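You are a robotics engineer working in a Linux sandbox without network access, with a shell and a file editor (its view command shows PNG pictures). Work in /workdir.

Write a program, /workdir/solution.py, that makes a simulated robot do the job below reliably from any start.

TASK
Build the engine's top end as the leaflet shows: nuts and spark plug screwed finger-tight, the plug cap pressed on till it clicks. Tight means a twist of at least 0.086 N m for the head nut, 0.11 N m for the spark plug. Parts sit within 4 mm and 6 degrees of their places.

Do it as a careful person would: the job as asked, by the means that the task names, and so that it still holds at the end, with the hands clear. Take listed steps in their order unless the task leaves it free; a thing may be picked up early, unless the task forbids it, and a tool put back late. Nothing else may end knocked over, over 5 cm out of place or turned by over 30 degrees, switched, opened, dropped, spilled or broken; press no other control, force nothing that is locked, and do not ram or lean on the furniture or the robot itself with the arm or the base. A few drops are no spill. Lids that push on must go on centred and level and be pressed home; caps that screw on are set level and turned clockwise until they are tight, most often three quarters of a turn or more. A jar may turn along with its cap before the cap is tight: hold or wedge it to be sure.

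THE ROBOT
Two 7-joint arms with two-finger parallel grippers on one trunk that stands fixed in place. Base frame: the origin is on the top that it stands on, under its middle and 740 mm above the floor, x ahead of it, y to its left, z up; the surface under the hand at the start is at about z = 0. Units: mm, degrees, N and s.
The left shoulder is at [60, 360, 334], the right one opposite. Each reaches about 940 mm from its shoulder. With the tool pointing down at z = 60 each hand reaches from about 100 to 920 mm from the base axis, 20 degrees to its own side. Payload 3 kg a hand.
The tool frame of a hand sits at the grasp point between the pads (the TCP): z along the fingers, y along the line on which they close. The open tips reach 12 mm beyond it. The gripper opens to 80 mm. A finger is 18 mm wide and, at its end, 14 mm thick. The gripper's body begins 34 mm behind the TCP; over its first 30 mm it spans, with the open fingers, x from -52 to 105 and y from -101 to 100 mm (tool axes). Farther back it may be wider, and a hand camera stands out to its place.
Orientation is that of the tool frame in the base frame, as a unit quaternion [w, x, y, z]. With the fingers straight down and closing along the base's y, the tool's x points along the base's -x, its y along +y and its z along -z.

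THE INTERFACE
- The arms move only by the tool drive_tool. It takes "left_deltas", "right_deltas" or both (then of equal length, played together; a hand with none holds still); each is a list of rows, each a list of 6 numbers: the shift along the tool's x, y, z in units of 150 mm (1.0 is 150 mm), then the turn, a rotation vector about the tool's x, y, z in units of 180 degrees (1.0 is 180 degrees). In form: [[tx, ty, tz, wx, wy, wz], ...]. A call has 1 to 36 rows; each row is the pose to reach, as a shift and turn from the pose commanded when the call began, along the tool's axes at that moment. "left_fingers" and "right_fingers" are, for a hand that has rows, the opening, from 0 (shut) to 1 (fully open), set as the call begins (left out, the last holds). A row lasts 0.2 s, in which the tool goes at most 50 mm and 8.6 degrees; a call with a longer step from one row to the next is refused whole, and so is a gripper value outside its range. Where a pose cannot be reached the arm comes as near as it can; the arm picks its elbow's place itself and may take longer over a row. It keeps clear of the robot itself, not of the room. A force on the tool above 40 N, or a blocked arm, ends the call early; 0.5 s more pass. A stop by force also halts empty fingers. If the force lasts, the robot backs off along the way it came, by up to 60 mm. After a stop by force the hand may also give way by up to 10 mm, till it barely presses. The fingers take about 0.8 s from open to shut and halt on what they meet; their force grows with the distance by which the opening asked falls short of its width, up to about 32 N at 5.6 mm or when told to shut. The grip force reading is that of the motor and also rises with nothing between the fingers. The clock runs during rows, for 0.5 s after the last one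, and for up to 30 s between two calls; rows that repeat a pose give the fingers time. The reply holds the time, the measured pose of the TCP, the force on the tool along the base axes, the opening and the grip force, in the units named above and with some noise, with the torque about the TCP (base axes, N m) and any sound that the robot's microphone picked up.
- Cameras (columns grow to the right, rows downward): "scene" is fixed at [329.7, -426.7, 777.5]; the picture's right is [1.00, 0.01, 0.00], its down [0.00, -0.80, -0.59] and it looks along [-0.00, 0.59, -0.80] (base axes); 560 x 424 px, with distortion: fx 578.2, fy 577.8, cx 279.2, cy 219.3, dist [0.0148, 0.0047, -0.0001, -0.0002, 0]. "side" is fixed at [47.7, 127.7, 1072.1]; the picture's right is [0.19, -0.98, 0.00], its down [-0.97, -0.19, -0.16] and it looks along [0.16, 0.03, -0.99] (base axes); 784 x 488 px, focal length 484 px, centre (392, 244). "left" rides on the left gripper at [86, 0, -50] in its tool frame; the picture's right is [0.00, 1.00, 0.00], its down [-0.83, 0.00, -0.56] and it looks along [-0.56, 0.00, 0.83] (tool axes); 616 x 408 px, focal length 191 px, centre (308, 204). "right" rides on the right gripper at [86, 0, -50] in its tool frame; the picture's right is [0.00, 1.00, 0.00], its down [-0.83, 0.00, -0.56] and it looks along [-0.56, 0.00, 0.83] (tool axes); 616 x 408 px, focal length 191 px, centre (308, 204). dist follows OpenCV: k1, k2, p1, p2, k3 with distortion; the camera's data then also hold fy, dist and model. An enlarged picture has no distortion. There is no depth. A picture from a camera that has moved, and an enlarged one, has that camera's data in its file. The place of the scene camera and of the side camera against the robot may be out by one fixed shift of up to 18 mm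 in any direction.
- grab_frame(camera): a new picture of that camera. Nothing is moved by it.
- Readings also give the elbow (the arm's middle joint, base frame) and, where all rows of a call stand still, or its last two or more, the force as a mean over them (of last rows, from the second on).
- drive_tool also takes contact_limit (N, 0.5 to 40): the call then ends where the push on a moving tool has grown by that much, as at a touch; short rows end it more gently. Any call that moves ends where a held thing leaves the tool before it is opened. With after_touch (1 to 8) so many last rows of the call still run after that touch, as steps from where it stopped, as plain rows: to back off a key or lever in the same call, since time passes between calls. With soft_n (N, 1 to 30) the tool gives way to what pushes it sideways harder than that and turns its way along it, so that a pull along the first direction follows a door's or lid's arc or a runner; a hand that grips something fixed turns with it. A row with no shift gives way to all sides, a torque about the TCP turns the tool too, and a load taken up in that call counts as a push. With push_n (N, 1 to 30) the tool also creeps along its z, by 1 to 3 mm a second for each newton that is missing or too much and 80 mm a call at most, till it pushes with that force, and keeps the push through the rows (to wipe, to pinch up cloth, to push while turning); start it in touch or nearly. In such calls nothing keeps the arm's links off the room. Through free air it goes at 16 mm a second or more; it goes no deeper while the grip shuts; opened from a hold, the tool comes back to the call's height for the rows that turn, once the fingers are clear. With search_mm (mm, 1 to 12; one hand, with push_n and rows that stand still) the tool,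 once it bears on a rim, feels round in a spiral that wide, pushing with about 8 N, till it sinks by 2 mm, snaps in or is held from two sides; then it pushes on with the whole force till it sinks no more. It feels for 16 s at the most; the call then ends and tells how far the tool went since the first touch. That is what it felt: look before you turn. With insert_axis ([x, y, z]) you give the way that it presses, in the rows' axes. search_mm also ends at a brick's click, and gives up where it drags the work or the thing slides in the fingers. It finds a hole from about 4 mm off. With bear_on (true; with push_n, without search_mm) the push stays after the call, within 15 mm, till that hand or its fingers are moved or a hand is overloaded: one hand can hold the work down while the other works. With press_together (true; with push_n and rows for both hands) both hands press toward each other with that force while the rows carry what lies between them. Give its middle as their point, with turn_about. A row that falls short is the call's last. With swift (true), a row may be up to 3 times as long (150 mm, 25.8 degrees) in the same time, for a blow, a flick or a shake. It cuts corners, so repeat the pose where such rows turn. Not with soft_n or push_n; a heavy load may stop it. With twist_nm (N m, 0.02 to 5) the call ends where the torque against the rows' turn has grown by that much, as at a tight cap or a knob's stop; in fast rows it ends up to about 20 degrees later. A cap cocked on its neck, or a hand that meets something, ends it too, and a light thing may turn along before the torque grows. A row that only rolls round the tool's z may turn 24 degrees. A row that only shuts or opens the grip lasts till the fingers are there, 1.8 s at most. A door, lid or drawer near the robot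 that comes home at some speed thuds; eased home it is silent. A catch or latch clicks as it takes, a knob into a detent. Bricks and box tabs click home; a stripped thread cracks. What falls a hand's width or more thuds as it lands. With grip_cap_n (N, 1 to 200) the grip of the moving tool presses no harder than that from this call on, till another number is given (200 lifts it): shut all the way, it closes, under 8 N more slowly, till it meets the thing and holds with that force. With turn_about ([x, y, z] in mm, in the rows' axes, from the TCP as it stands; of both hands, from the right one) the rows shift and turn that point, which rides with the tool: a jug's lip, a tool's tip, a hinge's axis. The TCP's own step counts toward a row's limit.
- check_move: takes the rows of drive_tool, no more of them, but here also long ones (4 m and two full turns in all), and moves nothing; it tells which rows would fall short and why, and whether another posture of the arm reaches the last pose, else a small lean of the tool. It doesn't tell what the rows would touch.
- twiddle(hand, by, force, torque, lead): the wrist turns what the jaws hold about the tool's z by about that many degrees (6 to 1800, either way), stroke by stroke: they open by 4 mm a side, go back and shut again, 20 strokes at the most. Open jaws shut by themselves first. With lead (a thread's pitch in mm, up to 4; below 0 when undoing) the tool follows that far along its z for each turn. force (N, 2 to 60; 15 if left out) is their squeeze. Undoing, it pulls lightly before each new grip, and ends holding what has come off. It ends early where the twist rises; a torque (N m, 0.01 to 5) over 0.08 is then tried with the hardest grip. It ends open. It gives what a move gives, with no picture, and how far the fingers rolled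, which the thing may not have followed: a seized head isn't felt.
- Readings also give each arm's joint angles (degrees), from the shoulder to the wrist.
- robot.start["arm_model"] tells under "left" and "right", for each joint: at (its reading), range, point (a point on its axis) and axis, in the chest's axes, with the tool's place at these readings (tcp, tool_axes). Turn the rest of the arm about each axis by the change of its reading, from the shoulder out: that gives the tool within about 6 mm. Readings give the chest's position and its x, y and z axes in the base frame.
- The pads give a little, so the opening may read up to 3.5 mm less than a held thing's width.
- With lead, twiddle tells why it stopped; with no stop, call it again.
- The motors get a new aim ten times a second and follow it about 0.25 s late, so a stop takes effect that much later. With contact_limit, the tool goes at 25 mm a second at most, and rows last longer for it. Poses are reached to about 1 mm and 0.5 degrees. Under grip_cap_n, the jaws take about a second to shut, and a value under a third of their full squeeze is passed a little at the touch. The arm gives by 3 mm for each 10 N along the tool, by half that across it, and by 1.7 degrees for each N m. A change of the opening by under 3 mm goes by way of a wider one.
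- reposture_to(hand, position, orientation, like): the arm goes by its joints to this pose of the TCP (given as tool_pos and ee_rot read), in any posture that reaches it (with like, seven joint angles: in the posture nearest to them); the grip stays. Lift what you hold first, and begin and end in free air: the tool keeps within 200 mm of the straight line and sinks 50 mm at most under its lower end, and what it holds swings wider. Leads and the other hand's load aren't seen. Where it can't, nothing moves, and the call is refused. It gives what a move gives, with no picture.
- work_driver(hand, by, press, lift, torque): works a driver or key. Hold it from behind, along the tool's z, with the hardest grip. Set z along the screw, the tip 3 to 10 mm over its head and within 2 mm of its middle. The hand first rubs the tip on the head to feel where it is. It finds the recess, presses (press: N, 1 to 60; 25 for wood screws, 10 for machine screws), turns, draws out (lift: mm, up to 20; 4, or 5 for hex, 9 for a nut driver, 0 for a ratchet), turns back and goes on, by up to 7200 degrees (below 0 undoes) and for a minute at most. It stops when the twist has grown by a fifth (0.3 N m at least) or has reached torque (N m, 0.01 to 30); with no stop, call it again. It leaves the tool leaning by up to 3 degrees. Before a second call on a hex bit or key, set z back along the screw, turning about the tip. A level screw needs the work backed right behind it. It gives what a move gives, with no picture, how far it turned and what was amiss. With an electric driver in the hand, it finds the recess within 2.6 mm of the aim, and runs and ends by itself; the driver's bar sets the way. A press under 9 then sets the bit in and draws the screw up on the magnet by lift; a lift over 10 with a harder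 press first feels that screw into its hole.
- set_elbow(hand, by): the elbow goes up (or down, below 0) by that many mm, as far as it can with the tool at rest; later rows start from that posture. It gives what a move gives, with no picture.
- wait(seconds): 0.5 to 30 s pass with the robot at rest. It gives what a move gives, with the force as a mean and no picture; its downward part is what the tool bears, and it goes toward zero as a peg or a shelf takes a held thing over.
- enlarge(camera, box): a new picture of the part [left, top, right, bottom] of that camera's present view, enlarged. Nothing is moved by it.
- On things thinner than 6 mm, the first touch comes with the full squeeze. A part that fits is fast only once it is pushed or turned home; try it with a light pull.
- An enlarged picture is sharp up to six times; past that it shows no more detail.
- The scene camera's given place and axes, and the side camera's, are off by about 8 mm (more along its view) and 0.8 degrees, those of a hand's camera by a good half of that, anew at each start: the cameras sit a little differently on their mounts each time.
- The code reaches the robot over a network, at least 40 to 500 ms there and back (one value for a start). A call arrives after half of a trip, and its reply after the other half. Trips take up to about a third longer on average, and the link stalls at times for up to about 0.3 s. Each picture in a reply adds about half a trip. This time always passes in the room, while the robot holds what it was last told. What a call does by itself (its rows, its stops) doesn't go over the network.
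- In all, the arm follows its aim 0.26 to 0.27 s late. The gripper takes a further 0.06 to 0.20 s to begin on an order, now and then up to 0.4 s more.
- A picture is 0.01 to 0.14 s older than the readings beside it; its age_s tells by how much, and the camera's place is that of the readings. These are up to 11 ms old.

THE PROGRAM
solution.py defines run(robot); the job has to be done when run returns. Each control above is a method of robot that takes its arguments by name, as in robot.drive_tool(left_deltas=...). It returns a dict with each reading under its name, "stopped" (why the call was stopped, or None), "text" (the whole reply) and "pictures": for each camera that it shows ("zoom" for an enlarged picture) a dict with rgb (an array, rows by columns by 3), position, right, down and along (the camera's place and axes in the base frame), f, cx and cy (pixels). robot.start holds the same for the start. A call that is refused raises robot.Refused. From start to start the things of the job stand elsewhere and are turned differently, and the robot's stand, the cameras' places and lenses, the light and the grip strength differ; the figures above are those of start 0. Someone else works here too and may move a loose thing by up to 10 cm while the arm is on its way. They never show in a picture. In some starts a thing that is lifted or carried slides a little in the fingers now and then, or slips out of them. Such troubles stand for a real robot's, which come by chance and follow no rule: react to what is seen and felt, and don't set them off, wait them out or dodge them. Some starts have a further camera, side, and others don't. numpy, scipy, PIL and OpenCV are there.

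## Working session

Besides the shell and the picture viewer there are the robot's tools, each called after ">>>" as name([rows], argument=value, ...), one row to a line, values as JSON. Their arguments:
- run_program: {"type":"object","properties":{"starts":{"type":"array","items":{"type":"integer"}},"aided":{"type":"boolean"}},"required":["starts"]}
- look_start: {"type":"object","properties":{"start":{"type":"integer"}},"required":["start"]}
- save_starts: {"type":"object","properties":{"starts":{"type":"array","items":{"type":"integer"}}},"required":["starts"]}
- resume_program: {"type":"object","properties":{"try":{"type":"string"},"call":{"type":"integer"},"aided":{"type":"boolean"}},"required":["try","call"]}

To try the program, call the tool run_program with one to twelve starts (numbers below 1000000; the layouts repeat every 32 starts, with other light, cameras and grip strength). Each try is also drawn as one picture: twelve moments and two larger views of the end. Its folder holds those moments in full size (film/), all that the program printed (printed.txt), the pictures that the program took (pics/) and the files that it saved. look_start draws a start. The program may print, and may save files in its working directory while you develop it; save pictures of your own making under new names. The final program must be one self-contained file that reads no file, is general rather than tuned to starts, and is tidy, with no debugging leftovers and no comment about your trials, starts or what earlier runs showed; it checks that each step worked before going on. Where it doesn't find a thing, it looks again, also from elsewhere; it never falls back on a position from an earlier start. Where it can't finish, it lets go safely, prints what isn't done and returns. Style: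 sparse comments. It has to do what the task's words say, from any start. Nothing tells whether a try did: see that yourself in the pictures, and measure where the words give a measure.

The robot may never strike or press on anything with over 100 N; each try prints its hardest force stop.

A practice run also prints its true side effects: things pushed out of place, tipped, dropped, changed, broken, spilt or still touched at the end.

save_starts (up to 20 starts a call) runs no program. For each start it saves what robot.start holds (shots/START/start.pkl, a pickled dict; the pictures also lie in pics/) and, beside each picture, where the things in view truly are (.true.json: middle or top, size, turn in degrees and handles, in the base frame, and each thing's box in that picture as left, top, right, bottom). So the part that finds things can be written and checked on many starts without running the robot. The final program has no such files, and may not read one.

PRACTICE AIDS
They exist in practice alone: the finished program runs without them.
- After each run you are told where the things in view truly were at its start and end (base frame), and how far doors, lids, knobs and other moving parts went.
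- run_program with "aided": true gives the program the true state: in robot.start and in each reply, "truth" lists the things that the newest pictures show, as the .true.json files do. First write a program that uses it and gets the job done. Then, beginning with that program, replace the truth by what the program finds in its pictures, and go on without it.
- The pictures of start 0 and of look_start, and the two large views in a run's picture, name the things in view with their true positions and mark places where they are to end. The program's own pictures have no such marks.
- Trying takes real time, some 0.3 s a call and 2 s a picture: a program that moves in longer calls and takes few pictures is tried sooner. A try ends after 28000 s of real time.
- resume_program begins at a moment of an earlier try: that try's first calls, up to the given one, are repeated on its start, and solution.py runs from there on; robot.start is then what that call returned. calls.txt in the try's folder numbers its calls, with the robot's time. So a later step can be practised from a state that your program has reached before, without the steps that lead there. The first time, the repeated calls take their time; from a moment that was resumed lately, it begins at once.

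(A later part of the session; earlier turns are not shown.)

```bash
cd /workdir; cat src/85_hands.py src/95_run.py
```

```text
SIDE_STIFFNESS, DOWN_STIFFNESS, TWIST_GIVE = 6.6, 3.0, 1.7
LEVEL = vec(1, 1, 0)
WIPE = [(r * turn(Z, 327 * r) @ X, 0.8 * r * np.sin(k / 2)) for k, r in enumerate(np.sqrt(0.3 * np.arange(1, 32)))]


class Hands:
    """What the hands do with one thing: take it, feed it in, put it down or draw it aside."""

    def __init__(self, cell, finder, planner):
        self.cell, self.finder, self.planner = cell, finder, planner

    def hover(self, arm, tool, opening):
        """Brings the hand over a pose; False, and that pose is not chosen again, if it does not get there."""
        arm.grip(opening)
        try:
            self.cell.go(arm, [tool + Z * HOVER, tool])
            return True
        except Failed as trouble:
            log(trouble)
            self.planner.barred.append((arm, tool))
            return False

    def descend(self, arm, tool):
        arm.move(tool + Z * 40)
        arm.move(tool, 5, contact_limit=6)
        if norm(arm.pose.p - tool.p) < 3:
            return True
        log("blocked", arm.pose.p - tool.p, arm.force)
        self.planner.barred.append((arm, tool))
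        arm.move(tool + Z * HOVER)
        return False

    def touch(self, arm, push, depth):
        """Lowers the empty hand by small steps till it bears with `push`; False if it meets nothing within `depth`."""
        free = arm.rest_force()
        for _ in range(int(depth / 0.7)):
            if arm.force[2] - free[2] > push:
                return True
            arm.shift(-0.7 * Z)
        return False

    def seize(self, arm, thing, grip):
        if arm.pose.at(finger_skin(arm.opening))[:, 2].min() > thing.pose.at(thing.kind.corners)[:, 2].max() - 3 and thing.middle[2] < 4:
            self.touch(arm, 2, 4)
        arm.grip(0)
        held = arm.pose.inv @ thing.pose
        log("gripped", arm.opening, arm.force, held.p)
        if abs(arm.opening - grip.width) > 4.5:
            arm.grip(grip.opening)
            arm.shift(Z * HOVER)
            self.cell.lost.append((thing.kind, thing.middle))
            raise Failed(f"the {thing.kind.name} was not gripped")
        arm.thing, arm.held, arm.width = thing, held + Y * (grip.pose.inv.p - held.p)[1], arm.opening

    def check_place(self, arm, thing, views, reach):
        """Looks whether a thing still lies as was planned for; if not, backs off and finds it again."""
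        kind, planned = thing.kind, thing.pose
        views.insert(0, self.cell.look(arm, thing.middle, 1.1 * kind.size + 20))
        there = self.finder.confirm(thing, views, reach)
        moved = norm(thing.pose.at(kind.skin) - planned.at(kind.skin), axis=1).max()
        if there and moved < 4 + kind.size / 50:
            return True
        log("moved", there, moved)
        if not reach:
            arm.shift(Z * HOVER)
        if not there:
            self.cell.things.remove(thing)
            self.finder.search(kind, thing.middle, [self.cell.look(arm)])
        return False

    def take(self, arm, thing, grip):
        """Picks a thing up. False if it turns out to lie otherwise than was planned for."""
        views = []
        log("take", thing.kind.name, arm.side, (thing.pose @ grip.pose @ Pose(R=DOWN)).tilt, grip.pose.p, grip.opening, self.cell.engine.local(thing.pose.p), thing.pose.tilt)
        if not (self.hover(arm, thing.pose @ grip.pose, grip.opening) and self.check_place(arm, thing, views, 8)
                and self.descend(arm, thing.pose @ grip.pose) and self.check_place(arm, thing, views, 0)):
            return False
        arm.move(thing.pose @ grip.pose, 10)
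        self.cell.things.remove(thing)
        self.seize(arm, thing, grip)
        arm.shift(Z * 45, 10)
        return True

    def measure(self, arm):
        """Finds how the held thing sits in the fingers, and gives the view of it."""
        kind, tool, held = arm.thing.kind, arm.pose, arm.held
        whole = self.cell.look(arm, (tool @ held).p + Z * (kind.top / 2 - 8), kind.size + 40)
        view = self.cell.screened(whole)
        spread = (1, 0.5, 1, 2, 3, 3 if kind.period else 0.05)

        def fitted(start):
            x = adjust(kind.shape, [view], lambda x, _: tool @ nudged(start, x, np.zeros(3)), spread, (1.5, 0.8, 0.4, 0.25, 0.2))
            pose = nudged(start, x, np.zeros(3))
            return match(kind.shape, [view], [tool @ pose], 0.3)[0] / kind.usual, pose

        fit, arm.held = fitted(held)
        log("in hand", arm.held.p - held.p, rotvec(arm.held.R @ held.R.T), fit, arm.opening)
        if fit < SURE:
            sag = -tool.R[2]
            slid, pose = max((fitted(nudged(held, np.r_[drop * sag, 0, swing, 0], np.zeros(3)))
                              for drop in (0, 3, 6) for swing in (0, -7, 7, -14, 14)), key=lambda f: f[0])
            log("  slid?", pose.p - held.p, rotvec(pose.R @ held.R.T), slid)
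            if slid > fit + 0.15:
                arm.held = pose
        note(view, kind.name, tool @ arm.held)
        return whole

    def lower(self, arm, floor, push, free):
        """Lowers the held thing, giving way to the sides, till its foot is at the height `floor` or it bears with `push`.

        `free` is the force on the tool in free air.
        """
        calm = 0
        for _ in range(150):
            foot, force = arm.carried.p, arm.force - free
            if force[2] > push or foot[2] < floor + 0.4:
                break
            twist = arm.read("ft_torque")[2] - np.cross(foot - arm.pose.p, force)[2] / 1000
            side = force * LEVEL / SIDE_STIFFNESS * (norm(force[:2]) > 1.5)
            calm = 0 if force[2] > 1.8 else min(calm, 5) if side.any() else calm + 1
            far = calm > 7 and foot[2] - floor > 3
            down = min(foot[2] - floor, 8 * (calm - 7), 30) if far else np.clip((push + 1 - force[2]) / DOWN_STIFFNESS, 0.5, 1.2)
            step = np.r_[side - down * Z, 0, 0, TWIST_GIVE * twist * (abs(twist) > 0.08)]
            stopped = arm.move(nudged(arm.aim, step, foot), 1.5, **{"contact_limit": push + 1} if far else {})["stopped"]
            if stopped:
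                calm = 0
            trace(arm, "lower", free, down, stopped)

    def resists(self, arm, free):
        """Whether the held thing stays where it is under a light pull."""
        start, height = arm.aim, arm.pose.p[2]
        arm.shift(Z * (arm.force[2] - free[2] + 3) / DOWN_STIFFNESS)
        for _ in range(3):
            if arm.force[2] - free[2] < -2.5 or arm.pose.p[2] > height + 2:
                break
            arm.shift(0.7 * Z)
        held = arm.force[2] - free[2] < -2.5
        log("pull", held, arm.force - free, arm.pose.p[2] - height)
        arm.move(start)
        return held

    def wipe(self, arm, goal, lift):
        """Slides the held thing, as it bears on something, a short step toward a pose."""
        now, aimed = arm.carried, arm.aim @ arm.held
        miss = (goal.p - now.p) * LEVEL
        step = (now.p - aimed.p) * LEVEL + miss * min(1, 1.2 / (norm(miss) + 1e-6)) + lift * Z
        spin = wrap(now.yaw - aimed.yaw) + np.clip(wrap(goal.yaw - now.yaw), -0.7, 0.7)
        arm.move(nudged(arm.aim, np.r_[step, 0, 0, spin * (arm.thing.kind.period > 60)], aimed.p))

    def feed(self, arm, seat, stop, push, free):
        """Feeds the held thing down till its foot is at the height `stop`, wiping round where it catches; False if it fails."""
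        line, bottom = arm.carried.p, arm.engine.p[2] + stop
        caught, anchor, ways = np.inf, None, []
        for count in range(130):
            self.lower(arm, bottom - (0 if seat.slides else 3), push, free)
            now = arm.carried
            short, astray = now.p[2] - bottom, norm((now.p - line)[:2])
            if astray > 5.5 or seat.pitch and short < -2.5:
                log("astray", short, now.p - line)
                return False
            if short < seat.slack or seat.pitch and short < 1.8 and count % 3 == 0 and self.resists(arm, free):
                log("fed", count, short, (now.p - line) @ turn(Z, arm.pose.yaw), arm.force - free)
                return True
            if now.p[2] < caught - 1.5:
                log("caught", count, short, (now.p - line) @ turn(Z, arm.pose.yaw), arm.force - free)
                caught, anchor, ways = now.p[2], now, list(WIPE)
            if not ways:
                break
            shift, spin = ways.pop(0)
            self.wipe(arm, Pose(anchor.p + shift, turn(Z, spin) @ anchor.R), (arm.force[2] - free[2] - push - 1) / DOWN_STIFFNESS)
            trace(arm, "wipe", free, 0, None)
        log("not fed", short)
        return False

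    def let_go(self, arm):
        thing = arm.thing
        thing.pose, arm.thing = arm.carried, None
        arm.grip(arm.opening + (8 if thing.kind.size < 80 else 14))
        return thing

    def set_down(self, arm, goal):
        self.cell.go(arm, [pose @ arm.held.inv for pose in goal])
        self.measure(arm)
        arm.move((goal[-1] + Z * 6) @ arm.held.inv, 10)
        self.lower(arm, goal[-1].p[2] - 5, 2.5, arm.rest_force())
        log("set down", arm.engine.local(arm.carried.p), arm.force)
        thing = self.let_go(arm)
        thing.pose = goal[-1] + (thing.pose.p - goal[-1].p) * LEVEL
        self.cell.things.append(thing)
        arm.shift(Z * HOVER)

    def drag(self, arm, thing, tool, shift):
        """Draws a thing along the bench with the shut fingers pressing on its top."""
        planned = thing.pose.p
        log("drag", thing.kind.name, arm.side, (tool @ Pose(R=DOWN)).tilt, self.cell.engine.local(planned), shift)
        if not (self.hover(arm, tool, 30) and self.check_place(arm, thing, [], 8)):
            return
        tool += thing.pose.p - planned
        arm.grip(0)
        if not self.descend(arm, tool + 4 * Z):
            return
        if self.touch(arm, 10, 12):
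            start = arm.pose.p
            arm.shift(shift, 4, contact_limit=25)
            log("dragged", arm.pose.p - start, arm.force)
            thing.pose += (arm.pose.p - start) * LEVEL
        arm.shift(Z * HOVER, 10)
        arm.grip(40)
        self.check_place(arm, thing, [], 20)

    def relocate(self, thing, depth=0):
        """Does one thing toward getting a part into the open: moves it, or what is in the way. False if nothing can be done."""
        planner = self.planner
        choice = planner.removal(thing)
        if not choice and depth < 2 and any(self.relocate(other, depth + 1) for other in planner.blockers(thing)):
            return True
        choice = choice or planner.removal(thing, scant=True)
        if choice:
            arm, grip, goal = choice
            if self.take(arm, thing, grip):
                self.set_down(arm, goal)
            return True
        way = planner.dragging(thing)
        if way:
            self.drag(way[0], thing, *way[1:])
        return bool(way)


def run(robot):
    job = Job(robot)
    try:
        prepare(job.cell)
        job.finder.survey()
        job.build()
    except Failed as trouble:
        print(f"Stopped: {trouble}.")
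    finally:
        job.finish()
    left = [seat.kind.name for seat in LEAFLET_STEPS[len(job.built):]]
    print(f"Not done: {', '.join(left)}." if left else "The top end is built.")
```

```bash
cd /workdir; cat src/90_job.py; cat dbg.py c4.py build.py
```

```text
class Seat:
    """Where a part goes on the engine, with the heights of its foot as it enters, as the hand stops, and at rest."""

    def __init__(self, name, place, yaws, entry, stop, rest, push=4.0, pitch=0.0, torque=0.0):
        self.kind, self.place, self.yaws = KINDS[name], place, yaws
        self.entry, self.stop, self.rest = entry, stop, rest
        self.push, self.pitch, self.torque = push, pitch, torque
        self.clicks = name == "plug cap"
        self.slides = stop > rest and not pitch and not self.clicks
        self.slack = min(2.5, (entry - stop) / 3)

    def pose(self, height, yaw=None):
        return upright((*self.place, height), self.yaws[0] if yaw is None else yaw)


LEAFLET_STEPS = [
    Seat("reed valve", (0, POCKET_Y), (90, 270), POCKET_TOP, 54, 54),
    *[Seat("dowel", stud, ANY, STUD_TOP, 159, 93, 3.5) for stud in STUDS[::2]],
    Seat("base gasket", (0, 0), SQUARE, STUD_TOP, 166, DECK, 2.5),
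    Seat("barrel", (0, 0), (-90,), STUD_TOP, 101.5, 101.5, 6),
    Seat("head gasket", (0, 0), SQUARE, STUD_TOP, 172, 167.5, 2.5),
    Seat("head", (0, 0), (90, 270), STUD_TOP, 169, 169, 5),
    *[Seat("nut", stud, ANY, STUD_TOP, 199, 193, pitch=1.0, torque=0.11) for stud in STUDS],
    Seat("spark plug", (0, 0), ANY, 193, 186.6, 180.6, pitch=1.25, torque=0.14),
    Seat("plug cap", (0, 0), ANY, 253, 216.6, 215.6)]


class Job:
    def __init__(self, robot):
        self.cell = Cell(robot)
        self.finder, self.planner = Finder(self.cell), Planner(self.cell)
        self.hands = Hands(self.cell, self.finder, self.planner)
        self.built = []

    @property
    def turner(self):
        """The arm that turns the threads: the one farther off, whose elbow has room for the strokes."""
        return max(self.cell.ready, key=lambda arm: norm(arm.shoulder - self.cell.engine.p))

    def own(self, arm, pose):
        """A pose on the engine as this arm measured it."""
        return arm.engine @ self.cell.engine.inv @ pose

    def shut_in(self, thing):
        """Whether the engine will have grown over a loose part by the time that it is needed."""
        cell, steps = self.cell, LEAFLET_STEPS[len(self.built):]
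        before = steps[:max(k for k, seat in enumerate(steps) if seat.kind is thing.kind)]
        if not before or norm((thing.middle - cell.engine.p)[:2]) > 260:
            return False
        with cell.supposing([thing], [s.within(cell.engine @ seat.pose(seat.rest)) for seat in before for s in seat.kind.solids]):
            return not self.planner.liftable(thing, 40)

    def think_ahead(self, seat):
        """Before a bulky part goes on, moves away the loose parts that it would shut in."""
        stuck = []
        for _ in range(10 if seat.kind.name in ("reed valve", "barrel") else 0):
            thing = next((t for t in self.cell.things if t not in stuck and self.shut_in(t)), None)
            if thing is None:
                break
            if not self.hands.relocate(thing):
                stuck.append(thing)

    def fetch(self, seat):
        """Gets a part for a seat into a hand, by way of a better place if need be: (arm, goal)."""
        cell, kind = self.cell, seat.kind
        goals = [(0, [cell.engine @ seat.pose(z, yaw) for z in (seat.entry + 8, seat.stop)]) for yaw in seat.yaws]
        ways = [(0, [self.turner]), (100, None)] if seat.pitch else [(45, None), (100, None)]
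        for _ in range(12):
            if not any(thing.kind is kind for thing in cell.things):
                self.finder.search(kind)
            things = [thing for thing in cell.things if thing.kind is kind]
            if not things:
                raise Failed(f"the {kind.name} was not found")
            for (lean, arms), thing in itertools.product(ways, things):
                choice = self.planner.choose(thing, goals, lean, arms)
                if choice:
                    arm, grip, goal = choice
                    if self.hands.take(arm, thing, grip):
                        return arm, goal
                    break
            else:
                if not any(self.hands.relocate(thing) for thing in things):
                    self.planner.barred.clear()
                    cell.things = [thing for thing in cell.things if thing not in things]
                    cell.lost += [(kind, thing.middle) for thing in things]
                    raise Failed(f"no hand gets at the {kind.name}")
        raise Failed(f"the {kind.name} could not be picked up")

    def host(self, arm, seat):
        """The shape that shows best where a seat is, its pose as this arm takes it, and its name."""
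        name = {"spark plug": "head", "plug cap": "spark plug", "nut": "head"}.get(seat.kind.name)
        for thing in self.built:
            if thing.kind.name == name:
                return thing.kind.shape, self.own(arm, thing.pose), name
        return ENGINE, arm.engine, "engine"

    def line_up(self, arm, seat, goal):
        """Sets the held part just over its seat, by one view that shows both."""
        view = self.hands.measure(arm)
        shape, pose, name = self.host(arm, seat)
        view = self.cell.screened(view, (name,)).behind([s.within(arm.carried) for s in seat.kind.solids])
        shift, fit = register(view, shape, pose, doubt=0.5)
        log("host", shift, fit, pose.p - arm.engine.p)
        note(view, {"engine": "ENGINE"}.get(name, name), pose + shift)
        sight = goal.p - view.pose.p
        goal += shift - sight * shift[2] / sight[2]
        if name != "engine" and not any(seat.place):
            goal += (pose.p - arm.engine.p) * LEVEL
        arm.move((goal - 3 * Z) @ arm.held.inv)

    def bring(self, seat):
        """Fetches a part and feeds it into its seat; gives the arm that holds it."""
        self.think_ahead(seat)
        arm, goal = self.fetch(seat)
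        goal = [self.own(arm, pose) for pose in goal]
        self.cell.go(arm, [pose @ arm.held.inv for pose in goal])
        free = arm.rest_force()
        for firm in (1, 1, 1.5, 2):
            if arm.carried.p[2] > arm.engine.p[2] + seat.entry - 7:
                arm.shift(Z * (goal[0].p[2] - arm.carried.p[2]), 5)
                self.line_up(arm, seat, goal[0])
            else:
                arm.shift(5 * Z, 2)
            if self.hands.feed(arm, seat, seat.stop, firm * seat.push, free):
                return arm
            if seat.pitch and self.hands.resists(arm, free):
                return arm
        raise Failed(f"the {seat.kind.name} does not go in")

    def regrip(self, seat, thing):
        """Takes hold of a part that is on its seat but not home, and feeds it farther; gives the arm."""
        hands, height = self.hands, self.cell.engine.local(thing.pose.p)[2]
        stop = min(seat.stop, height - 5.5) if seat.slides else seat.stop
        goals = [(0, [thing.pose + 3 * Z, thing.pose + min(0, stop - height) * Z])]
        choice = seat.pitch and self.planner.choose(thing, goals, 0, [self.turner])
        choice = choice or self.planner.choose(thing, goals, 0 if seat.pitch else 80)
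        if not choice:
            raise Failed(f"no hand gets at the {seat.kind.name} on its seat")
        arm, grip, _ = choice
        log("regrip", seat.kind.name, arm.side, grip.pose.p, height)
        thing = Thing(thing.kind, self.own(arm, thing.pose))
        if not (hands.hover(arm, thing.pose @ grip.pose, grip.opening) and hands.descend(arm, thing.pose @ grip.pose)):
            raise Failed(f"the hand did not get to the {seat.kind.name} on its seat")
        free = arm.rest_force()
        hands.seize(arm, thing, grip)
        if height > stop + 1.5 and not hands.feed(arm, seat, stop, 1.5 * seat.push, free):
            raise Failed(f"the {seat.kind.name} goes no farther")
        return arm

    def screw(self, arm, seat):
        """Turns the held part down till it is tight; False if this hand is not placed for that."""
        if (arm.pose @ Pose(R=DOWN)).tilt > 5 or norm(arm.held.p[:2]) > 4:
            return False
        foot, arm.thing = arm.held.p, None
        for _ in range(7):
            following = arm.engine.local(arm.pose.at(foot))[2] > seat.rest - 1
            reply = self.cell.call("twiddle", hand=arm.side, by=1500, lead=seat.pitch if following else 0.1, torque=seat.torque, force=15)
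            arm.aim, why = arm.pose, reply["stopped"] or ""
            log("twiddle", reply["fingers rolled"], why, arm.engine.local(arm.pose.at(foot)), arm.force, arm.q, arm.link_gap(arm.q[None]))
            if "twist" in why:
                return True
            if why:
                break
        arm.grip(arm.width + 9)
        return False

    def press(self, arm, seat):
        """Presses the held cap on till it clicks, or is found to be fast already."""
        free = arm.force - seat.push * Z
        for _ in range(14):
            reply = arm.shift(-1.5 * Z, hold=1)
            log("press", arm.force, arm.engine.local(arm.carried.p), reply.get("heard"))
            if reply.get("heard"):
                return True
            if arm.force[2] > 28:
                break
        return self.hands.resists(arm, 0 * free)

    def withdraw(self, arm, seat):
        if arm.thing:
            self.hands.let_go(arm)
        arm.shift(Z * max(10, max(STUD_TOP, seat.stop + seat.kind.top) + 32 - arm.pose.p[2]))

    def view_seat(self, seat, avoid):
        """A close view of a seat from a side that is not among those to avoid: (arm, view)."""
        cell, kind = self.cell, seat.kind
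        target = cell.engine @ seat.pose(seat.rest + kind.top)
        for arm in sorted(cell.ready, key=lambda a: norm(a.pose.p - target.p)):
            bearings = [(arm.pose.yaw + a, e, r, abs(a) / 2 + 3 * abs(e - 45) + r / 5)
                        for a in range(-180, 180, 20) for e in (45, 55, 65) for r in (200, 260)
                        if all(abs(wrap(arm.pose.yaw + a - other)) > 50 for other in avoid)]
            if cell.go_look(arm, target.p, bearings, ("engine",) * int(kind.size > 60)):
                avoid.append(np.degrees(np.arctan2(*((arm.pose @ LENS).p - target.p)[1::-1])))
                return arm, cell.look(arm, target.p + 10 * Z, kind.size + 80)
        return None, None

    def inspect(self, seat):
        """The part as it sits on its seat, or None if it does not show there from any of three sides."""
        cell, kind, sides = self.cell, seat.kind, []
        heights = np.arange(seat.rest - 1, min(seat.entry + 2, seat.rest + 70))
        for _ in range(3 if seat.slides else 2):
            arm, whole = self.view_seat(seat, sides)
            if arm is None:
                break
            shape, pose, name = self.host(arm, seat)
            frame = arm.engine + register(cell.screened(whole, (name,)), shape, pose, doubt=0.5)[0]
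            view = cell.screened(whole, ("engine",)).behind([s.grown(-0.3).within(arm.engine) for s in CASE[1:4]])
            poses = [frame @ seat.pose(h) for h in heights]
            if kind.name == "dowel":
                scores = rim_scores(view, poses)
            elif seat.slides:
                scores = np.array([2.0 * kind.looks(view, pose, kind.shape) for pose in poses])
            else:
                poses, scores = edge_scores(kind, view, poses)
            pose = poses[scores.argmax()]
            log("inspect", kind.name, frame.p - arm.engine.p, frame.local(pose.p) - seat.pose(seat.rest).p, scores.max(), scores[:12])
            note(view, kind.name, pose)
            if scores.max() > 1:
                high = frame.local(pose.p)[2] - seat.rest
                if high < (1.5 if seat.pitch else 3.5):
                    pose -= high * Z
                if not seat.slides and kind.period:
                    start = pose
                    pose = nudged(start, adjust(kind.shape, [view], lambda x, _: nudged(start, x), (1, 1, 0.02, 0.02, 0.02, 3), (1, 0.5, 0.25)))
                    log("  sits", frame.local(pose.p) - seat.pose(seat.rest).p, wrap(pose.yaw - frame.yaw, 90))
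                return Thing(kind, cell.engine @ frame.inv @ pose)
        return None

    def free_hand(self, arm, seat):
        """Leaves a held part on its seat if it has entered it, else puts it down on the bench."""
        cell = self.cell
        cell.call("wait", seconds=1)
        foot = arm.engine.local(arm.carried.p)
        if arm.opening < 0.5 * arm.width:
            cell.lost.append((arm.thing.kind, arm.carried.p))
            arm.thing = None
            arm.grip(arm.width + 6)
        elif arm.thing.kind is seat.kind and norm(foot[:2] - seat.place) < 4 and seat.rest - 5 < foot[2] < seat.entry - 3:
            self.withdraw(arm, seat)
        else:
            cell.rise(arm)
            choice = self.planner.placing(arm, arm.thing, Grip(arm.held.inv, arm.width, 80), self.planner.clearings(arm.thing), {})
            self.hands.set_down(arm, choice[1] if choice else [arm.thing.pose + Z * h for h in (40, 0)])

    def recover(self, seat):
        for arm, _ in itertools.product(self.cell.arms, range(3)):
            if arm.thing:
                with contextlib.suppress(Failed):
                    self.free_hand(arm, seat)
        if any(arm.thing for arm in self.cell.arms):
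            raise Failed("a part could not be put down")

    def mount(self, seat):
        """Does one step of the leaflet, going on from wherever a mishap leaves the part."""
        cell, kind = self.cell, seat.kind
        thing, retries = None, 0
        for _ in range(9):
            fast, retries = not (seat.pitch or seat.clicks), retries + bool(thing)
            try:
                arm = self.regrip(seat, thing) if thing else self.bring(seat)
                if seat.pitch:
                    fast = bool(thing or arm is self.turner) and self.screw(arm, seat)
                elif seat.clicks:
                    fast = self.press(arm, seat)
                self.withdraw(arm, seat)
            except Failed as trouble:
                log("TROUBLE", trouble)
                self.recover(seat)
            lost, cell.lost = cell.lost, []
            thing = self.inspect(seat) if self.finder.missing(kind) > 0 else None
            if thing:
                home = cell.engine.local(thing.pose.p)[2] < seat.rest + 1
                if fast and home or seat.slides and (retries > 1 or kind.name != "dowel"):
                    return Thing(kind, thing.pose if home else cell.engine @ seat.pose(seat.rest))
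            for other, place in lost + [(kind, cell.engine.at(seat.pose(0).p))] * (not any(k is kind for k, _ in lost)):
                if self.finder.missing(other) > 0 and not (thing and other is kind):
                    self.finder.search(other, place)
        raise Failed(f"the {kind.name} could not be fitted")

    def build(self):
        cell = self.cell
        for seat in LEAFLET_STEPS[len(self.built):]:
            thing = self.mount(seat)
            self.built.append(thing)
            cell.wanted.remove(seat.kind.name)
            cell.fixed[seat.kind.name] = cell.fixed.get(seat.kind.name, []) + thing.solids()

    def finish(self):
        """Lets go of whatever is held, on what is below it, and lifts the hands clear."""
        for arm in self.cell.arms:
            with contextlib.suppress(Failed):
                if arm.thing:
                    self.hands.lower(arm, -5, 3, arm.rest_force())
                    self.hands.let_go(arm)
            arm.thing = None
            with contextlib.suppress(Failed):
                self.cell.rise(arm)


import pickle,time,io,base64,traceback
np.set_printoptions(precision=2,suppress=True,linewidth=250)
LOG=[];TAG=[''];NCALL=[0];CELL=[None];OUT=[];T0=time.time()
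def log(*a):
    c=CELL[0]
    if c is None: return
    OUT.append(f"[{NCALL[0]} {c.state['time_s']:.0f}s p{len(LOG)}] "+' '.join(f'{x:.2f}' if isinstance(x,float) else str(x) for x in a))
    open('log.txt','w').write('\n'.join(OUT)+'\n')
_look=Cell.look
def look(self,arm,target=None,size=None,tiles=1):
    v=_look(self,arm,target,size,tiles)
    LOG.append(dict(rgb=v.rgb,f=v.f,centre=v.centre,given=(v.given.p,v.given.R),pose=(v.pose.p,v.pose.R),hand=arm.side,t=self.state['time_s'],tag=TAG[0],
       tools=[(a.pose.p,a.pose.R,a.opening) for a in self.arms],q=[a.q for a in self.arms],target=target,items=[],truth=self.state.get('truth'),call=NCALL[0],
       things=[(t.kind.name,t.pose.p,t.pose.R) for t in self.things]))
    if self.engine is not None: LOG[-1]['E']=(self.engine.p,self.engine.R)
    if tiles>1: LOG[-1]['engine']=LOG[-1]['E']
    v.rec=LOG[-1]
    return v
Cell.look=look
def trace(arm,what,free,down,stopped):
    n=arm.engine.inv@arm.carried
    with open('trace.txt','a') as f: print(NCALL[0],TAG[0],what,f'{down:.1f}',int(bool(stopped)),n.p,f'{n.yaw:.1f}',arm.pose.p-arm.aim.p,arm.force-free,arm.read('ft_torque'),file=f)
def note(v,name,pose): v.rec['items'].append((name,pose.p,pose.R))
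def dump(): pickle.dump(LOG,open('log.pkl','wb'))
NAMES={'hollow dowel':'dowel','cylinder barrel':'barrel','cylinder head':'head','head nut':'nut'}
def aided(cell,engine=True,T=None):
    T=T or cell.robot.start['truth']
    if engine:
        g=[t for t in T if t['name']=='base gasket'][0]['centre']
        cell.furnish(Pose((g[0]+75,g[1]-245,0)));cell.ready=[a for a in cell.arms if norm((a.shoulder-cell.engine.p)[:2])<850]
    cell.fixed.pop('unseen',None)
    for t in T:
        n=NAMES.get(t['name'],t['name'])
        if n=='top end leaflet':
            cell.fixed['leaflet']=[Solid((-220,220),(-3,160),(-20,308)).within(upright(t['centre'][:2]+[0],t['yaw'])@Pose((0,-97,0),turn(X,-28.7)))]
        elif n in KINDS and not t['tilt']:
            P=upright(t['centre'][:2]+[t['foot_top_z'][0]],t['yaw'])
            if n=='barrel': P=P@Pose((0,12,0))
            cell.things.append(Thing(KINDS[n],P))
_call=Cell.call
def call(self,control,**a):
    NCALL[0]+=1;CELL[0]=self
    try: r=_call(self,control,**a)
    except Failed as e:
        log('REFUSED',e,{k:np.array(v) for k,v in a.items() if k in('position','like')},a.get('hand'),[(x.q,x.pose.p) for x in self.arms]);raise
    x=[l[:200] for l in r['text'].split('\n') if 'reach' in l or 'heard' in l or 'left the' in l or 'slip' in l]
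    if x or r['stopped'] and not ('as much as was asked' in r['stopped'] or control=='twiddle'): log('NOTE',control,r['stopped'],x)
    return r
Cell.call=call
class _P(pickle.Pickler):
    def persistent_id(self,o):
        if isinstance(o,type) and globals().get(o.__name__) is o and o.__module__==Pose.__module__: return ('g',o.__name__)
        if isinstance(o,Kind): return ('k',o.name)
        if type(o).__name__=='Robot': return ('r',0)
def checkpoint(job,name):
    cell=job.cell;st=cell.state;cell.state={k:v for k,v in st.items() if k!='pictures'}
    with open(f'ck_{NCALL[0]}_{name}.pkl'.replace(' ','_'),'wb') as f: _P(f).dump((NCALL[0],job))
    cell.state=st;log('checkpoint',name)
def unpickle(data,robot):
    class U(pickle.Unpickler):
        def persistent_load(self,p): return globals()[p[1]] if p[0]=='g' else KINDS[p[1]] if p[0]=='k' else robot
    NCALL[0],job=U(io.BytesIO(data)).load()
    return job
def restore(robot):
    if 'RESUME' not in globals(): return None
    job=unpickle(base64.b64decode(RESUME),robot)
    job.cell.state.update(robot.start);CELL[0]=job.cell
    return job
if 'Job' in globals():
    _mount=Job.mount
    def mount(self,seat):
        TAG[0]=seat.kind.name;checkpoint(self,f'{len(self.built)}');log('=====',seat.kind.name,f'real {time.time()-T0:.0f} cpu {time.process_time():.0f}')
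        try: return _mount(self,seat)
        except Failed as e: log('FAILED',e);raise
        finally:
            T=self.cell.state.get('truth') or []
            log('truth',[(t['name'][-6:],*self.cell.engine.local(t['centre']).round().tolist(),t['yaw'],t['tilt']) for t in T if NAMES.get(t['name'],t['name'])==seat.kind.name])
    Job.mount=mount
_survey=Finder.survey
def survey(self,*a):
    _survey(self,*a)
    log('survey',[(t.kind.name,*self.cell.engine.local(t.middle).round().tolist(),round(t.pose.tilt),round(float(getattr(t,'score',0)),2)) for t in self.cell.things],'missing',[k.name for k in KINDS.values() if self.missing(k)],f'cpu {time.process_time():.0f}')
Finder.survey=survey
_search=Finder.search
def search(self,kind,around=None,views=()):
    log('search',kind.name,None if around is None else self.cell.engine.local(around))
    _search(self,kind,around,views)
    log('searched',[(*self.cell.engine.local(t.middle).round().tolist(),round(t.pose.tilt),round(float(getattr(t,'score',0)),2)) for t in self.cell.things if t.kind is kind],f'cpu {time.process_time():.0f}')
Finder.search=search
def run(robot):
    job=None
    try:
        job=restore(robot)
        if job is None:
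            job=Job(robot);cell=job.cell
            prepare(cell)
            log('ready',[a.side for a in cell.ready],cell.engine.p,cell.engine.yaw)
            job.finder.survey()
        del LEAFLET_STEPS[STOP:]
        job.build()
    except Failed as e: log('STOPPED',e);print(e)
    except Exception: log(traceback.format_exc());print(traceback.format_exc()[-250:])
    finally:
        try: job.finish()
        finally: dump()
    print('built',len(job.built),'troubles',sum('TROUBLE' in l for l in OUT),f'real {time.time()-T0:.0f} cpu {time.process_time():.0f}')
STOP=13
LIMIT=4300
_call2=Cell.call
def call2(self,control,**a):
    global LIMIT
    if time.time()-T0>LIMIT: LIMIT+=200;raise RuntimeError('dev time limit')
    return _call2(self,control,**a)
Cell.call=call2
import glob,sys,base64
def source(upto='99'):
    return ''.join(open(f).read() for f in sorted(glob.glob('/workdir/src/*.py')) if f.split('/')[-1][:2]<=upto)
if __name__=='__main__':
    s=source(sys.argv[1] if len(sys.argv)>1 else '99')
    for f in sys.argv[2:]:
        s+=f"RESUME={base64.b64encode(open(f,'rb').read())!r}\n" if f.endswith('.pkl') else open(f).read()
    compile(s,'solution.py','exec'); open('/workdir/solution.py','w').write(s.rstrip()+'\n')
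```

```bash
cd /workdir; cat src/40_arm.py src/55_parts.py
```

```text
WEIGHT = vec(1, 1, 1, 0.8, 0.5, 0.5, 0.25)


class Arm:
    """One arm with its hand and camera: plans round the room's solids and moves."""

    def __init__(self, cell, side):
        self.cell, self.side = cell, side
        start = cell.state
        self.chain = Chain(start["arm_model"][side], Pose(start["chest position"], np.array(start["chest axes"]).T))
        self.shoulder = self.chain.points[0]
        self.base = arm_base(self.shoulder)
        self.core = self.base + [post(92, -95, 330).within(Pose(self.shoulder))]
        self.thing, self.held, self.width = None, Pose(), 0.0
        self.mount = Pose()
        self.other = None
        self.aim = self.pose

    def read(self, name):
        return np.array(self.cell.state[f"{self.side}_{name}"], float)

    @property
    def q(self):
        return self.read("joint angles")

    @property
    def pose(self):
        return Pose(self.read("tool_pos"), Rotation.from_quat(np.roll(self.read("ee_rot"), -1)).as_matrix())

    @property
    def opening(self):
        return float(self.read("grip_width"))

    @property
    def force(self):
        return self.read("wrist_force")

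    @property
    def carried(self):
        return self.pose @ self.held

    @property
    def load(self):
        return self.held.at(self.thing.kind.skin) if self.thing else np.zeros((0, 3))

    def links(self, more=0.0):
        sizes = 0.9 * self.chain.radii + more
        return [post(r, -r, r).within(Pose(c)) for c, r in zip(self.chain.balls(self.q)[0], sizes)]

    def solids(self):
        return self.base + self.links(20) + [s.grown(15).within(self.pose) for s in HAND + fingers(self.opening)]

    def check_hold(self, reply):
        if self.thing and (self.opening < 0.5 * self.width or "left the tool" in (reply["stopped"] or "")):
            raise Failed(f"the {self.thing.kind.name} slipped out of the fingers")

    def link_gap(self, Q, with_other=True):
        """Room round the links, and between the hand and its own arm, for each posture."""
        c = self.chain
        R, t = c.frames(Q)
        balls = np.einsum("nkij,kj->nki", R[:, c.link], c.centres) + t[:, c.link]
        hand = np.einsum("nij,kj->nki", R[:, 6], c.home.at(HAND_HULL[::2])) + t[:, 6, None]
        moving, outer, inner, fore = c.link > 1, c.link > 4, c.link < 3, c.link == 4
        room = self.cell.solids() + (self.other.solids() if with_other else self.other.core)
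        best = np.minimum(gap(room, balls[:, moving], c.radii[moving]), gap(self.base, balls[:, c.link > 3], c.radii[c.link > 3]))
        apart = norm(balls[:, outer, None] - balls[:, None, inner], axis=-1) - c.radii[outer, None] - c.radii[inner]
        best = np.minimum(best, apart.min((1, 2)) + 12)
        for links, slack in ((inner, 0), (fore, 22)):
            apart = norm(hand[:, :, None] - balls[:, None, links], axis=-1) - c.radii[links]
            best = np.minimum(best, apart.min((1, 2)) + slack)
        return best

    def hand_gap(self, poses, points, skip=(), with_other=True):
        room = self.cell.solids(skip) + self.base + (self.other.solids() if with_other else self.other.core)
        return gap(room, np.array([p.at(points) for p in poses]))

    def cost(self, Q, near):
        limits = self.chain.limits
        edge = np.minimum(Q - limits[:, 0], limits[:, 1] - Q)
        return (0.3 * norm((Q - near) * WEIGHT, axis=1) + 0.5 * abs(Q[:, 2]) + 0.2 * abs(Q[:, 4])
                + 2 * np.maximum(25 - edge, 0).sum(1))

    def follow(self, q, poses):
        """The postures that a straight move through the poses leads to, or None."""
        path = [q]
        for a, b in zip(poses, poses[1:]):
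            spin = rotvec(a.R.T @ b.R)
            n = int(max(norm(a.p - b.p) / 30, norm(spin) / 10)) + 1
            for k in range(1, n + 1):
                Q = self.chain.postures(a.toward(b, k / n), path[-1][6] + np.arange(-20, 21.0), margin=3)
                step = norm(Q - path[-1], axis=1)
                if not len(Q) or step.min() > 32:
                    return None
                path.append(Q[step.argmin()])

    def posture(self, poses, with_other=True, need=8.0):
        """The best posture at the first pose from which the arm can go straight through the others, and its cost."""
        Q = self.chain.postures(poses[-1])
        Q = Q[(abs(Q[:, 0]) < 150) & (abs(Q[:, 2]) < 100)]
        if not len(Q):
            return None
        room = self.link_gap(Q, with_other)
        cost = self.cost(Q, self.q) + (60 - room) + 5 * np.maximum(20 - room, 0)
        for k in [k for k in np.argsort(cost) if room[k] >= need][:12:2]:
            path = self.follow(Q[k], poses[::-1])
            if path is not None and self.link_gap(path, with_other).min() >= need:
                return path[-1], cost[k]
        return None

    def route(self, goal):
        """Postures to pass on the way to a goal posture."""
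        shell = np.vstack([HAND_HULL, finger_skin(self.opening, 30), self.load])

        def room(Q):
            return np.minimum(self.link_gap(Q), self.hand_gap(self.chain.tool(Q), shell) - 8)

        start = self.q
        need = min(14.0, room(np.array([start, goal])).min() - 2)

        def free(a, b):
            share = np.linspace(0, 1, int(abs((b - a) * WEIGHT).max() / 2.5) + 2)[:, None]
            ends = np.minimum(share, 1 - share)[:, 0] * norm((b - a) * WEIGHT)
            return (room(a + share * (b - a)) >= np.minimum(need + ends / 2, 14)).all()

        if free(start, goal):
            return [goal]
        rng = np.random.default_rng(len(self.cell.solids()))
        trees = [[[start]], [[goal]]]
        for k in range(500):
            mine, theirs = trees[k % 2], trees[1 - k % 2]
            root = mine[rng.integers(len(mine))]
            q = root[-1] + rng.uniform(0, 0.6) * (theirs[0][0] - root[-1]) + rng.normal(0, 12 + k / 25, 7)
            q = np.clip(q, self.chain.limits[:, 0] + 8, self.chain.limits[:, 1] - 8)
            if room(q[None])[0] < 14 or not free(root[-1], q):
                continue
            mine.append(root + [q])
            for branch in sorted(theirs, key=lambda b: norm((b[-1] - q) * WEIGHT))[:2]:
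                if free(q, branch[-1]):
                    path = mine[-1] + branch[::-1]
                    return (path[::-1] if k % 2 else path)[1:]
        raise Failed(f"no free way for the {self.side} arm")

    def travel(self, goal):
        for stop in self.route(goal):
            n = int(abs((stop - self.q) * WEIGHT).max() / 35) + 1
            for q in np.linspace(self.q, stop, n + 1)[1:]:
                pose = self.chain.tool(q)[0]
                try:
                    reply = self.cell.call("reposture_to", hand=self.side, position=pose.p.tolist(), like=q.tolist(),
                                           orientation=np.roll(Rotation.from_matrix(pose.R).as_quat(), 1).tolist())
                    self.aim = self.pose if reply["stopped"] else pose
                except Failed:
                    reply = self.glide(self.chain.tool(np.linspace(self.q, q, 80)))
                self.check_hold(reply)
                if reply["stopped"]:
                    raise Failed(f"the {self.side} arm was stopped: {reply['stopped']}")

    def glide(self, poses):
        """Drives the tool along a close row of poses."""
        length = np.cumsum([max(norm(a.p - b.p) / 30, norm(rotvec(a.R.T @ b.R)) / 5) for a, b in zip([self.aim] + poses, poses)])
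        stops = [poses[k] for k in np.flatnonzero(np.diff(length // 1, append=np.inf))]
        for k in range(0, len(stops), 20):
            reply = self.drive([self.row(pose) for pose in stops[k:k + 20]])
            if reply["stopped"] or norm(self.pose.p - stops[k:k + 20][-1].p) > 20:
                raise Failed(f"the {self.side} arm does not get to {poses[-1].p.round()}")
        return reply

    def row(self, pose):
        return np.r_[self.aim.local(pose.p), rotvec(self.aim.R.T @ pose.R).round(3)]

    def drive(self, rows, opening=None, **options):
        """Plays rows (mm, degrees) and keeps track of the pose that the robot then aims at."""
        rows = np.array(rows, float)
        options[f"{self.side}_deltas"] = (rows / vec(150, 150, 150, 180, 180, 180)).tolist()
        if opening is not None:
            options[f"{self.side}_fingers"] = float(np.clip(opening / 80, 0, 1))
        reply = self.cell.call("drive_tool", **options)
        start, self.aim = self.aim, self.aim @ Pose(rows[-1, :3], turn(rows[-1, 3:]))
        if "row's line" in (reply["stopped"] or "") and not rows[-1, 3:].any():
            way = unit(self.aim.p - start.p)
            self.aim = start + way * (way @ (self.pose.p - start.p))
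        elif reply["stopped"] or "out of reach" in reply["text"] or "push_n" in options:
            self.aim = self.pose
        self.check_hold(reply)
        return reply

    def move(self, goal, step=25.0, hold=0, **options):
        """Goes straight to a pose, by so many mm a row."""
        whole = self.row(goal)
        n = min(int(max(norm(whole[:3]) / step, norm(whole[3:]) / 7)) + 1, 36 - hold)
        return self.drive([whole * min(k / n, 1) for k in range(1, n + hold + 1)], **options)

    def reach(self, goal, step=25.0):
        self.move(goal, step, hold=1)
        if norm(self.pose.p - goal.p) > 8:
            raise Failed(f"the {self.side} hand fell short of {goal.p.round()}")

    def shift(self, by, step=25.0, **options):
        return self.move(self.aim + by, step, **options)

    def rest_force(self):
        self.drive(np.zeros((4, 6)))
        return self.read("mean force")

    def grip(self, opening, **options):
        return self.drive(np.zeros((1, 6)), opening, **options)


STUDS = [(-23.0, 23.0), (23.0, -23.0), (-23.0, -23.0), (23.0, 23.0)]
DECK, STUD_TOP, POCKET_TOP, POCKET_Y = 100.0, 201.0, 78.0, -85.0
FINS = [(4.4, 21.5, 10.5), (4.4, -21.5, 10.5), (13.3, 0, 32), (23, 0, 15.5), (31.3, 0, 32), (38.3, 0, 30.5), (45.7, 0, 25.5)]
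SIDEWAYS = Pose((0, 0, 0), turn(Y, 90))

ENGINE = Shape(
    [Body(square(59.8, 90, 0, 0, y=-24.9), 5.8, (1, 0, 0.5)),
     Body(square(27, 33, 6, 5, y=-79), POCKET_TOP, (1, 0.3, 0.3)),
     Body(square(34, 34, 86, 6), DECK, (1, 0, 0)),
     rod(45, -34, 34, (0, 0, 0), frame=Pose((0, 0, 50)) @ SIDEWAYS),
     rod(7.5, -64, 64, (0, 0, 0), frame=Pose((0, 0, 50)) @ SIDEWAYS),
     rod(19.8, DECK, 134, (0, 1, 0))] + [rod(3.4, DECK, STUD_TOP, (2, 1, 0), x, y) for x, y in STUDS],
    [(square(10.5, 15.5, POCKET_TOP, y=POCKET_Y), 2, Z)] + [hole(5.3, DECK, x, y) for x, y in STUDS[::2]], 2.0)
REED = Shape([Body(square(15, 3, 0), square(15, 9.6, 20), (0, 0.5, 0.5)), Body(square(15, 9.6, 20), 25, (0, 0.5, 0)),
              Body(square(23, 18, 25, 7), 30, (1, 0.5, 1)), rod(12.5, 30, 49.5, (1, 1, 0.3))], [hole(8, 50)])
DOWEL = Shape([rod(5, 0, 16)], [hole(4, 16)], 0.6)
GASKET = Shape([Body(square(31.5, 31.5, 0, 5), 1.5, (1, 0, 0.5))],
               [hole(21.3, 1.5)] + [hole(5.3, 1.5, x, y) for x, y in STUDS], 1.5)
BARREL = Shape([Body(square(49, 33, 14, 10), 66, (1, 0.2, 0)), Body(square(33, 33, 0, 5), 14, (0, 0, 0)),
                rod(14, 33, 57, (1, 0.7, 0), frame=Pose((0, 0, 28), turn(X, 90)))],
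               [(square(30.5, 30.5, 66, 5), 1, Z), hole(20, 66)] + [hole(5.2, 66, x, y, 1.5) for x, y in STUDS], 1.5)
HEAD = Shape([Body(square(48.5, 33, 0, 11), 5, (0.3, 0, 0.5)), Body(square(46, 31, 5, 8), 23.5, (0, 0, 0))],
             [hole(11.3, 24), hole(7.3, 24)] + [hole(r, 24, x, y) for x, y in STUDS for r in (4.3, 7.2)]
             + [(square(1, half, 24, x=s * x, y=y), 0.5, Z) for s in (-1, 1) for x, y, half in FINS], 1.0)
NUT = Shape([rod(7.3, 0.5, 1.4, (0.5, 0, 1)), rod(6.3, 1.2, 18, (1.5, 0.6, 0), sides=6)], [hole(4.2, 18, weight=1.5)], 0.7)
PLUG = Shape([rod(6.8, 0, 12, (0, 1, 0.7)), rod(9.2, 12, 22, (0, 1, 0.7)), rod(10.4, 22, 31.5, (1, 0.7, 0.7), sides=6),
              rod(7.8, 31.5, 33.5, (0.5, 0, 0)), rod(5.9, 33.5, 46, (0, 1, 0.5)), rod(5.4, 46, 60, (0, 1, 0)),
              cone(5.4, 60, 3.6, 64, (0, 1, 0)), rod(3, 64, 72.5, (2, 1, 1))])
CAP = Shape([rod(10.4, 0, 9, (0.5, 1, 1)), cone(10.4, 9, 9.2, 12, (0, 1, 0)), rod(9.2, 12, 43.5, (0.5, 1, 0)),
             cone(9.2, 43.5, 6.0, 49, (1, 1, 0))], [hole(3.5, 49, weight=1.5)])
SHEET = Pose((0, 0, 0), turn(X, -28.7))
LEAFLET = Shape([Body(square(210, 0.5, 0), 301, frame=SHEET)], step=5)


class Hold:
    """Where a part may be gripped: about a point, at some turns of the hand, with the tool offset along its own axes."""

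    def __init__(self, point, width, yaws=range(0, 360, 10), penalty=0.0, offset=(0, 0, 0)):
        self.point, self.width, self.yaws, self.penalty, self.offset = point, width, yaws, penalty, offset


def fingertips(heights, width, yaws=range(0, 360, 10)):
    """Holds by the very ends of the fingers, for a part in a tight place."""
    return [Hold((0, 0, z), width, yaws, 6 * abs(x) + 3 * abs(z - heights[0]), (x, 0, -8)) for z in heights for x in (0, 5, -5)]


class Kind:
    """A kind of part. Its edges match by about `usual`; it is the same after a turn of `period` (0: any turn)."""

    def __init__(self, name, shape, usual, solids, period, holds, scant_holds=(), looks=lambda view, pose, shape: True):
        self.name, self.shape, self.solids, self.period = name, shape, solids, period
        self.usual, self.looks, self.holds, self.scant_holds = usual, looks, holds, scant_holds
        self.top = max(s.bounds[2, 1] for s in solids)
        self.skin = np.vstack([s.skin(16) for s in solids])
        self.middle = vec(0, 0, self.top / 2)
        self.size = 2 * norm(self.skin - self.middle, axis=1).max()
        self.corners = np.vstack([body.corners for body in shape.bodies])
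        self.grain = float(np.clip(self.size / 25, 1.5, 4))

    def laid(self, R):
        """The pose of this orientation with the middle over the origin and the lowest point on it."""
        return Pose(np.r_[-(R @ self.middle)[:2], -(self.corners @ R[2]).min()], R)

    def spun(self, R, period):
        step = np.degrees(4 * self.grain / self.size)
        return [self.laid(turn(Z, a) @ R) for a in np.linspace(0, period, int(period / step) + 1, endpoint=False)]

    def standing(self):
        return self.spun(np.eye(3), self.period)

    def fallen(self):
        """The poses in which it lies on the other faces of its hull."""
        hull, downs = ConvexHull(self.corners), [-Z] + ([turn(X, 22) @ -Z] if self.period <= 60 and self.top > 40 else [])
        for face, plane in zip(hull.simplices, hull.equations):
            shares = np.linalg.lstsq((self.corners[face] - self.middle).T, plane[:3], rcond=None)[0]
            twins = turn(Z, np.arange(0, 360, self.period if self.period > 60 else 5)) @ plane[:3]
            if shares.min() > -1e-6 and (twins @ np.array(downs).T).max() < 0.98:
                downs.append(plane[:3])
        return [pose for down in downs[1:] for pose in self.spun(aligning(down, -Z), self.period if down[2] > 0.99 else 360)]


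def shiny(view, pose, shape):
    """Whether the light varies along a part's edges as it does on bare metal."""
    colours = view.colours(pose.at(shape.seen_from(pose.local(view.pose.p), 150)[0]))
    return len(colours) > 5 and np.ptp(np.percentile(np.sqrt(colours.mean(1)), (10, 95))) > 1.6


def tinted(spots, low, high):
    """A test of how much redder than green a part is at some spots."""
    def test(view, pose, _):
        r, g, _ = view.colours(pose.at(spots)).T
        return len(r) > 5 and np.mean((low * (r + g) < r - g) & (r - g < high * (r + g))) > 0.4
    return test


def gasket(name, low, high):
    return Kind(name, GASKET, 0.62, [Solid((-31.5, 31.5), (-31.5, 31.5), (0, 1.5), 5)], 90,
                [Hold(turn(Z, a) @ (x, 0, z), 63, (a, a + 180), penalty) for a in (0, 90)
                 for x, z, penalty in ((0, 9, 0), (0, 11, 10), (2, 11, 10), (-2, 11, 10), (28, 9, 60), (-28, 9, 60))],
                looks=tinted(ring(25.5, 1.5), low, high))


KINDS = {k.name: k for k in (
    Kind("reed valve", REED, 0.47, [Solid((-23, 23), (-18, 18), (0, 30), 7), post(12.5, 30, 50)], 180, [Hold((0, 0, 47), 25)],
         fingertips((45, 38), 25)),
    Kind("dowel", DOWEL, 0.46, [post(5, 0, 16)], 0, [Hold((0, 0, 16), 10), Hold((0, 0, 15), 10, penalty=70, offset=(0, 0, -6.5))],
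         fingertips((13, 9), 10), shiny),
    gasket("base gasket", -1, -0.08),
    Kind("barrel", BARREL, 0.56, [Solid((-49, 49), (-33, 33), (0, 66), 10), Solid((-14, 14), (-57, -33), (14, 42))], 360,
         [Hold((x, 0, 68), 66, (0, 180), 4 * abs(x)) for x in (0, 12, -12, 24, -24)]
         + [Hold((x, 0, 70), 29, (90, 270), 150) for x in (34.5, -34.5)]),
    gasket("head gasket", 0.15, 1),
    Kind("head", HEAD, 0.5, [Solid((-49, 49), (-33, 33), (0, 24), 10)], 180,
         [Hold((x, 0, z), 66, (0, 180), 2.5 * abs(x) + 5 * (z - 17)) for x in (0, 16, -16, 32, -32) for z in (17, 27)]),
    Kind("nut", NUT, 0.5, [post(7.5, 0, 18)], 60,
         [Hold((0, 0, z), 13, range(a, a + 360, 60), 3 * abs(a) + 8 * (z - 17)) for a in (0, 10, -10, 20, -20) for z in (17, 23)],
         fingertips((15, 10), 14), shiny),
    Kind("spark plug", PLUG, 0.36, [post(12, 0, 33), post(6, 33, 73)], 60, [Hold((0, 0, 49), 12), Hold((0, 0, 62), 12, penalty=60)],
         fingertips((57, 40), 12) + fingertips((68,), 7), shiny),
    Kind("plug cap", CAP, 0.5, [post(10.5, 0, 49)], 0, [Hold((0, 0, 40), 19), Hold((0, 0, 48), 19, penalty=40)],
         fingertips((40, 20), 19), tinted(np.linspace(10 * Z, 40 * Z, 9), 0.25, 1)))}
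CASE = [Solid((-60, 60), (-115, 65), (0, 6)), Solid((-27, 27), (-112, -40), (0, POCKET_TOP), 5),
        Solid((-34, 34), (-34, 34), (0, DECK), 5), post(20, DECK, 136)]
CASE += [post(r, -h, h).within(Pose((0, 0, 50)) @ SIDEWAYS) for r, h in ((45, 37), (18, 45), (8, 65))]
CASE += [post(3.5, DECK, STUD_TOP, x, y) for x, y in STUDS] + [post(7, 0, 12, x, y) for x in (-49, 49) for y in (-104, 54)]
HOLDER = Solid((40, 100), (-330, -190), (0, 39))
RACK = [Solid((-97, -53), (100, 300), (0, 4)), Solid((-91, -83), (105, 295), (0, 18)), Solid((-67, -59), (105, 295), (0, 18))]
SHELVES = [(CASE[0], 6), (HOLDER, 39), (HOLDER, 5), (Solid((-91, -59), (105, 295), (0, 18)), 18)]


class Thing:
    def __init__(self, kind, pose):
        self.kind, self.pose = kind, pose

    @property
    def middle(self):
        return self.pose.at(self.kind.middle)

    def solids(self):
        return [s.within(self.pose) for s in self.kind.solids]
```

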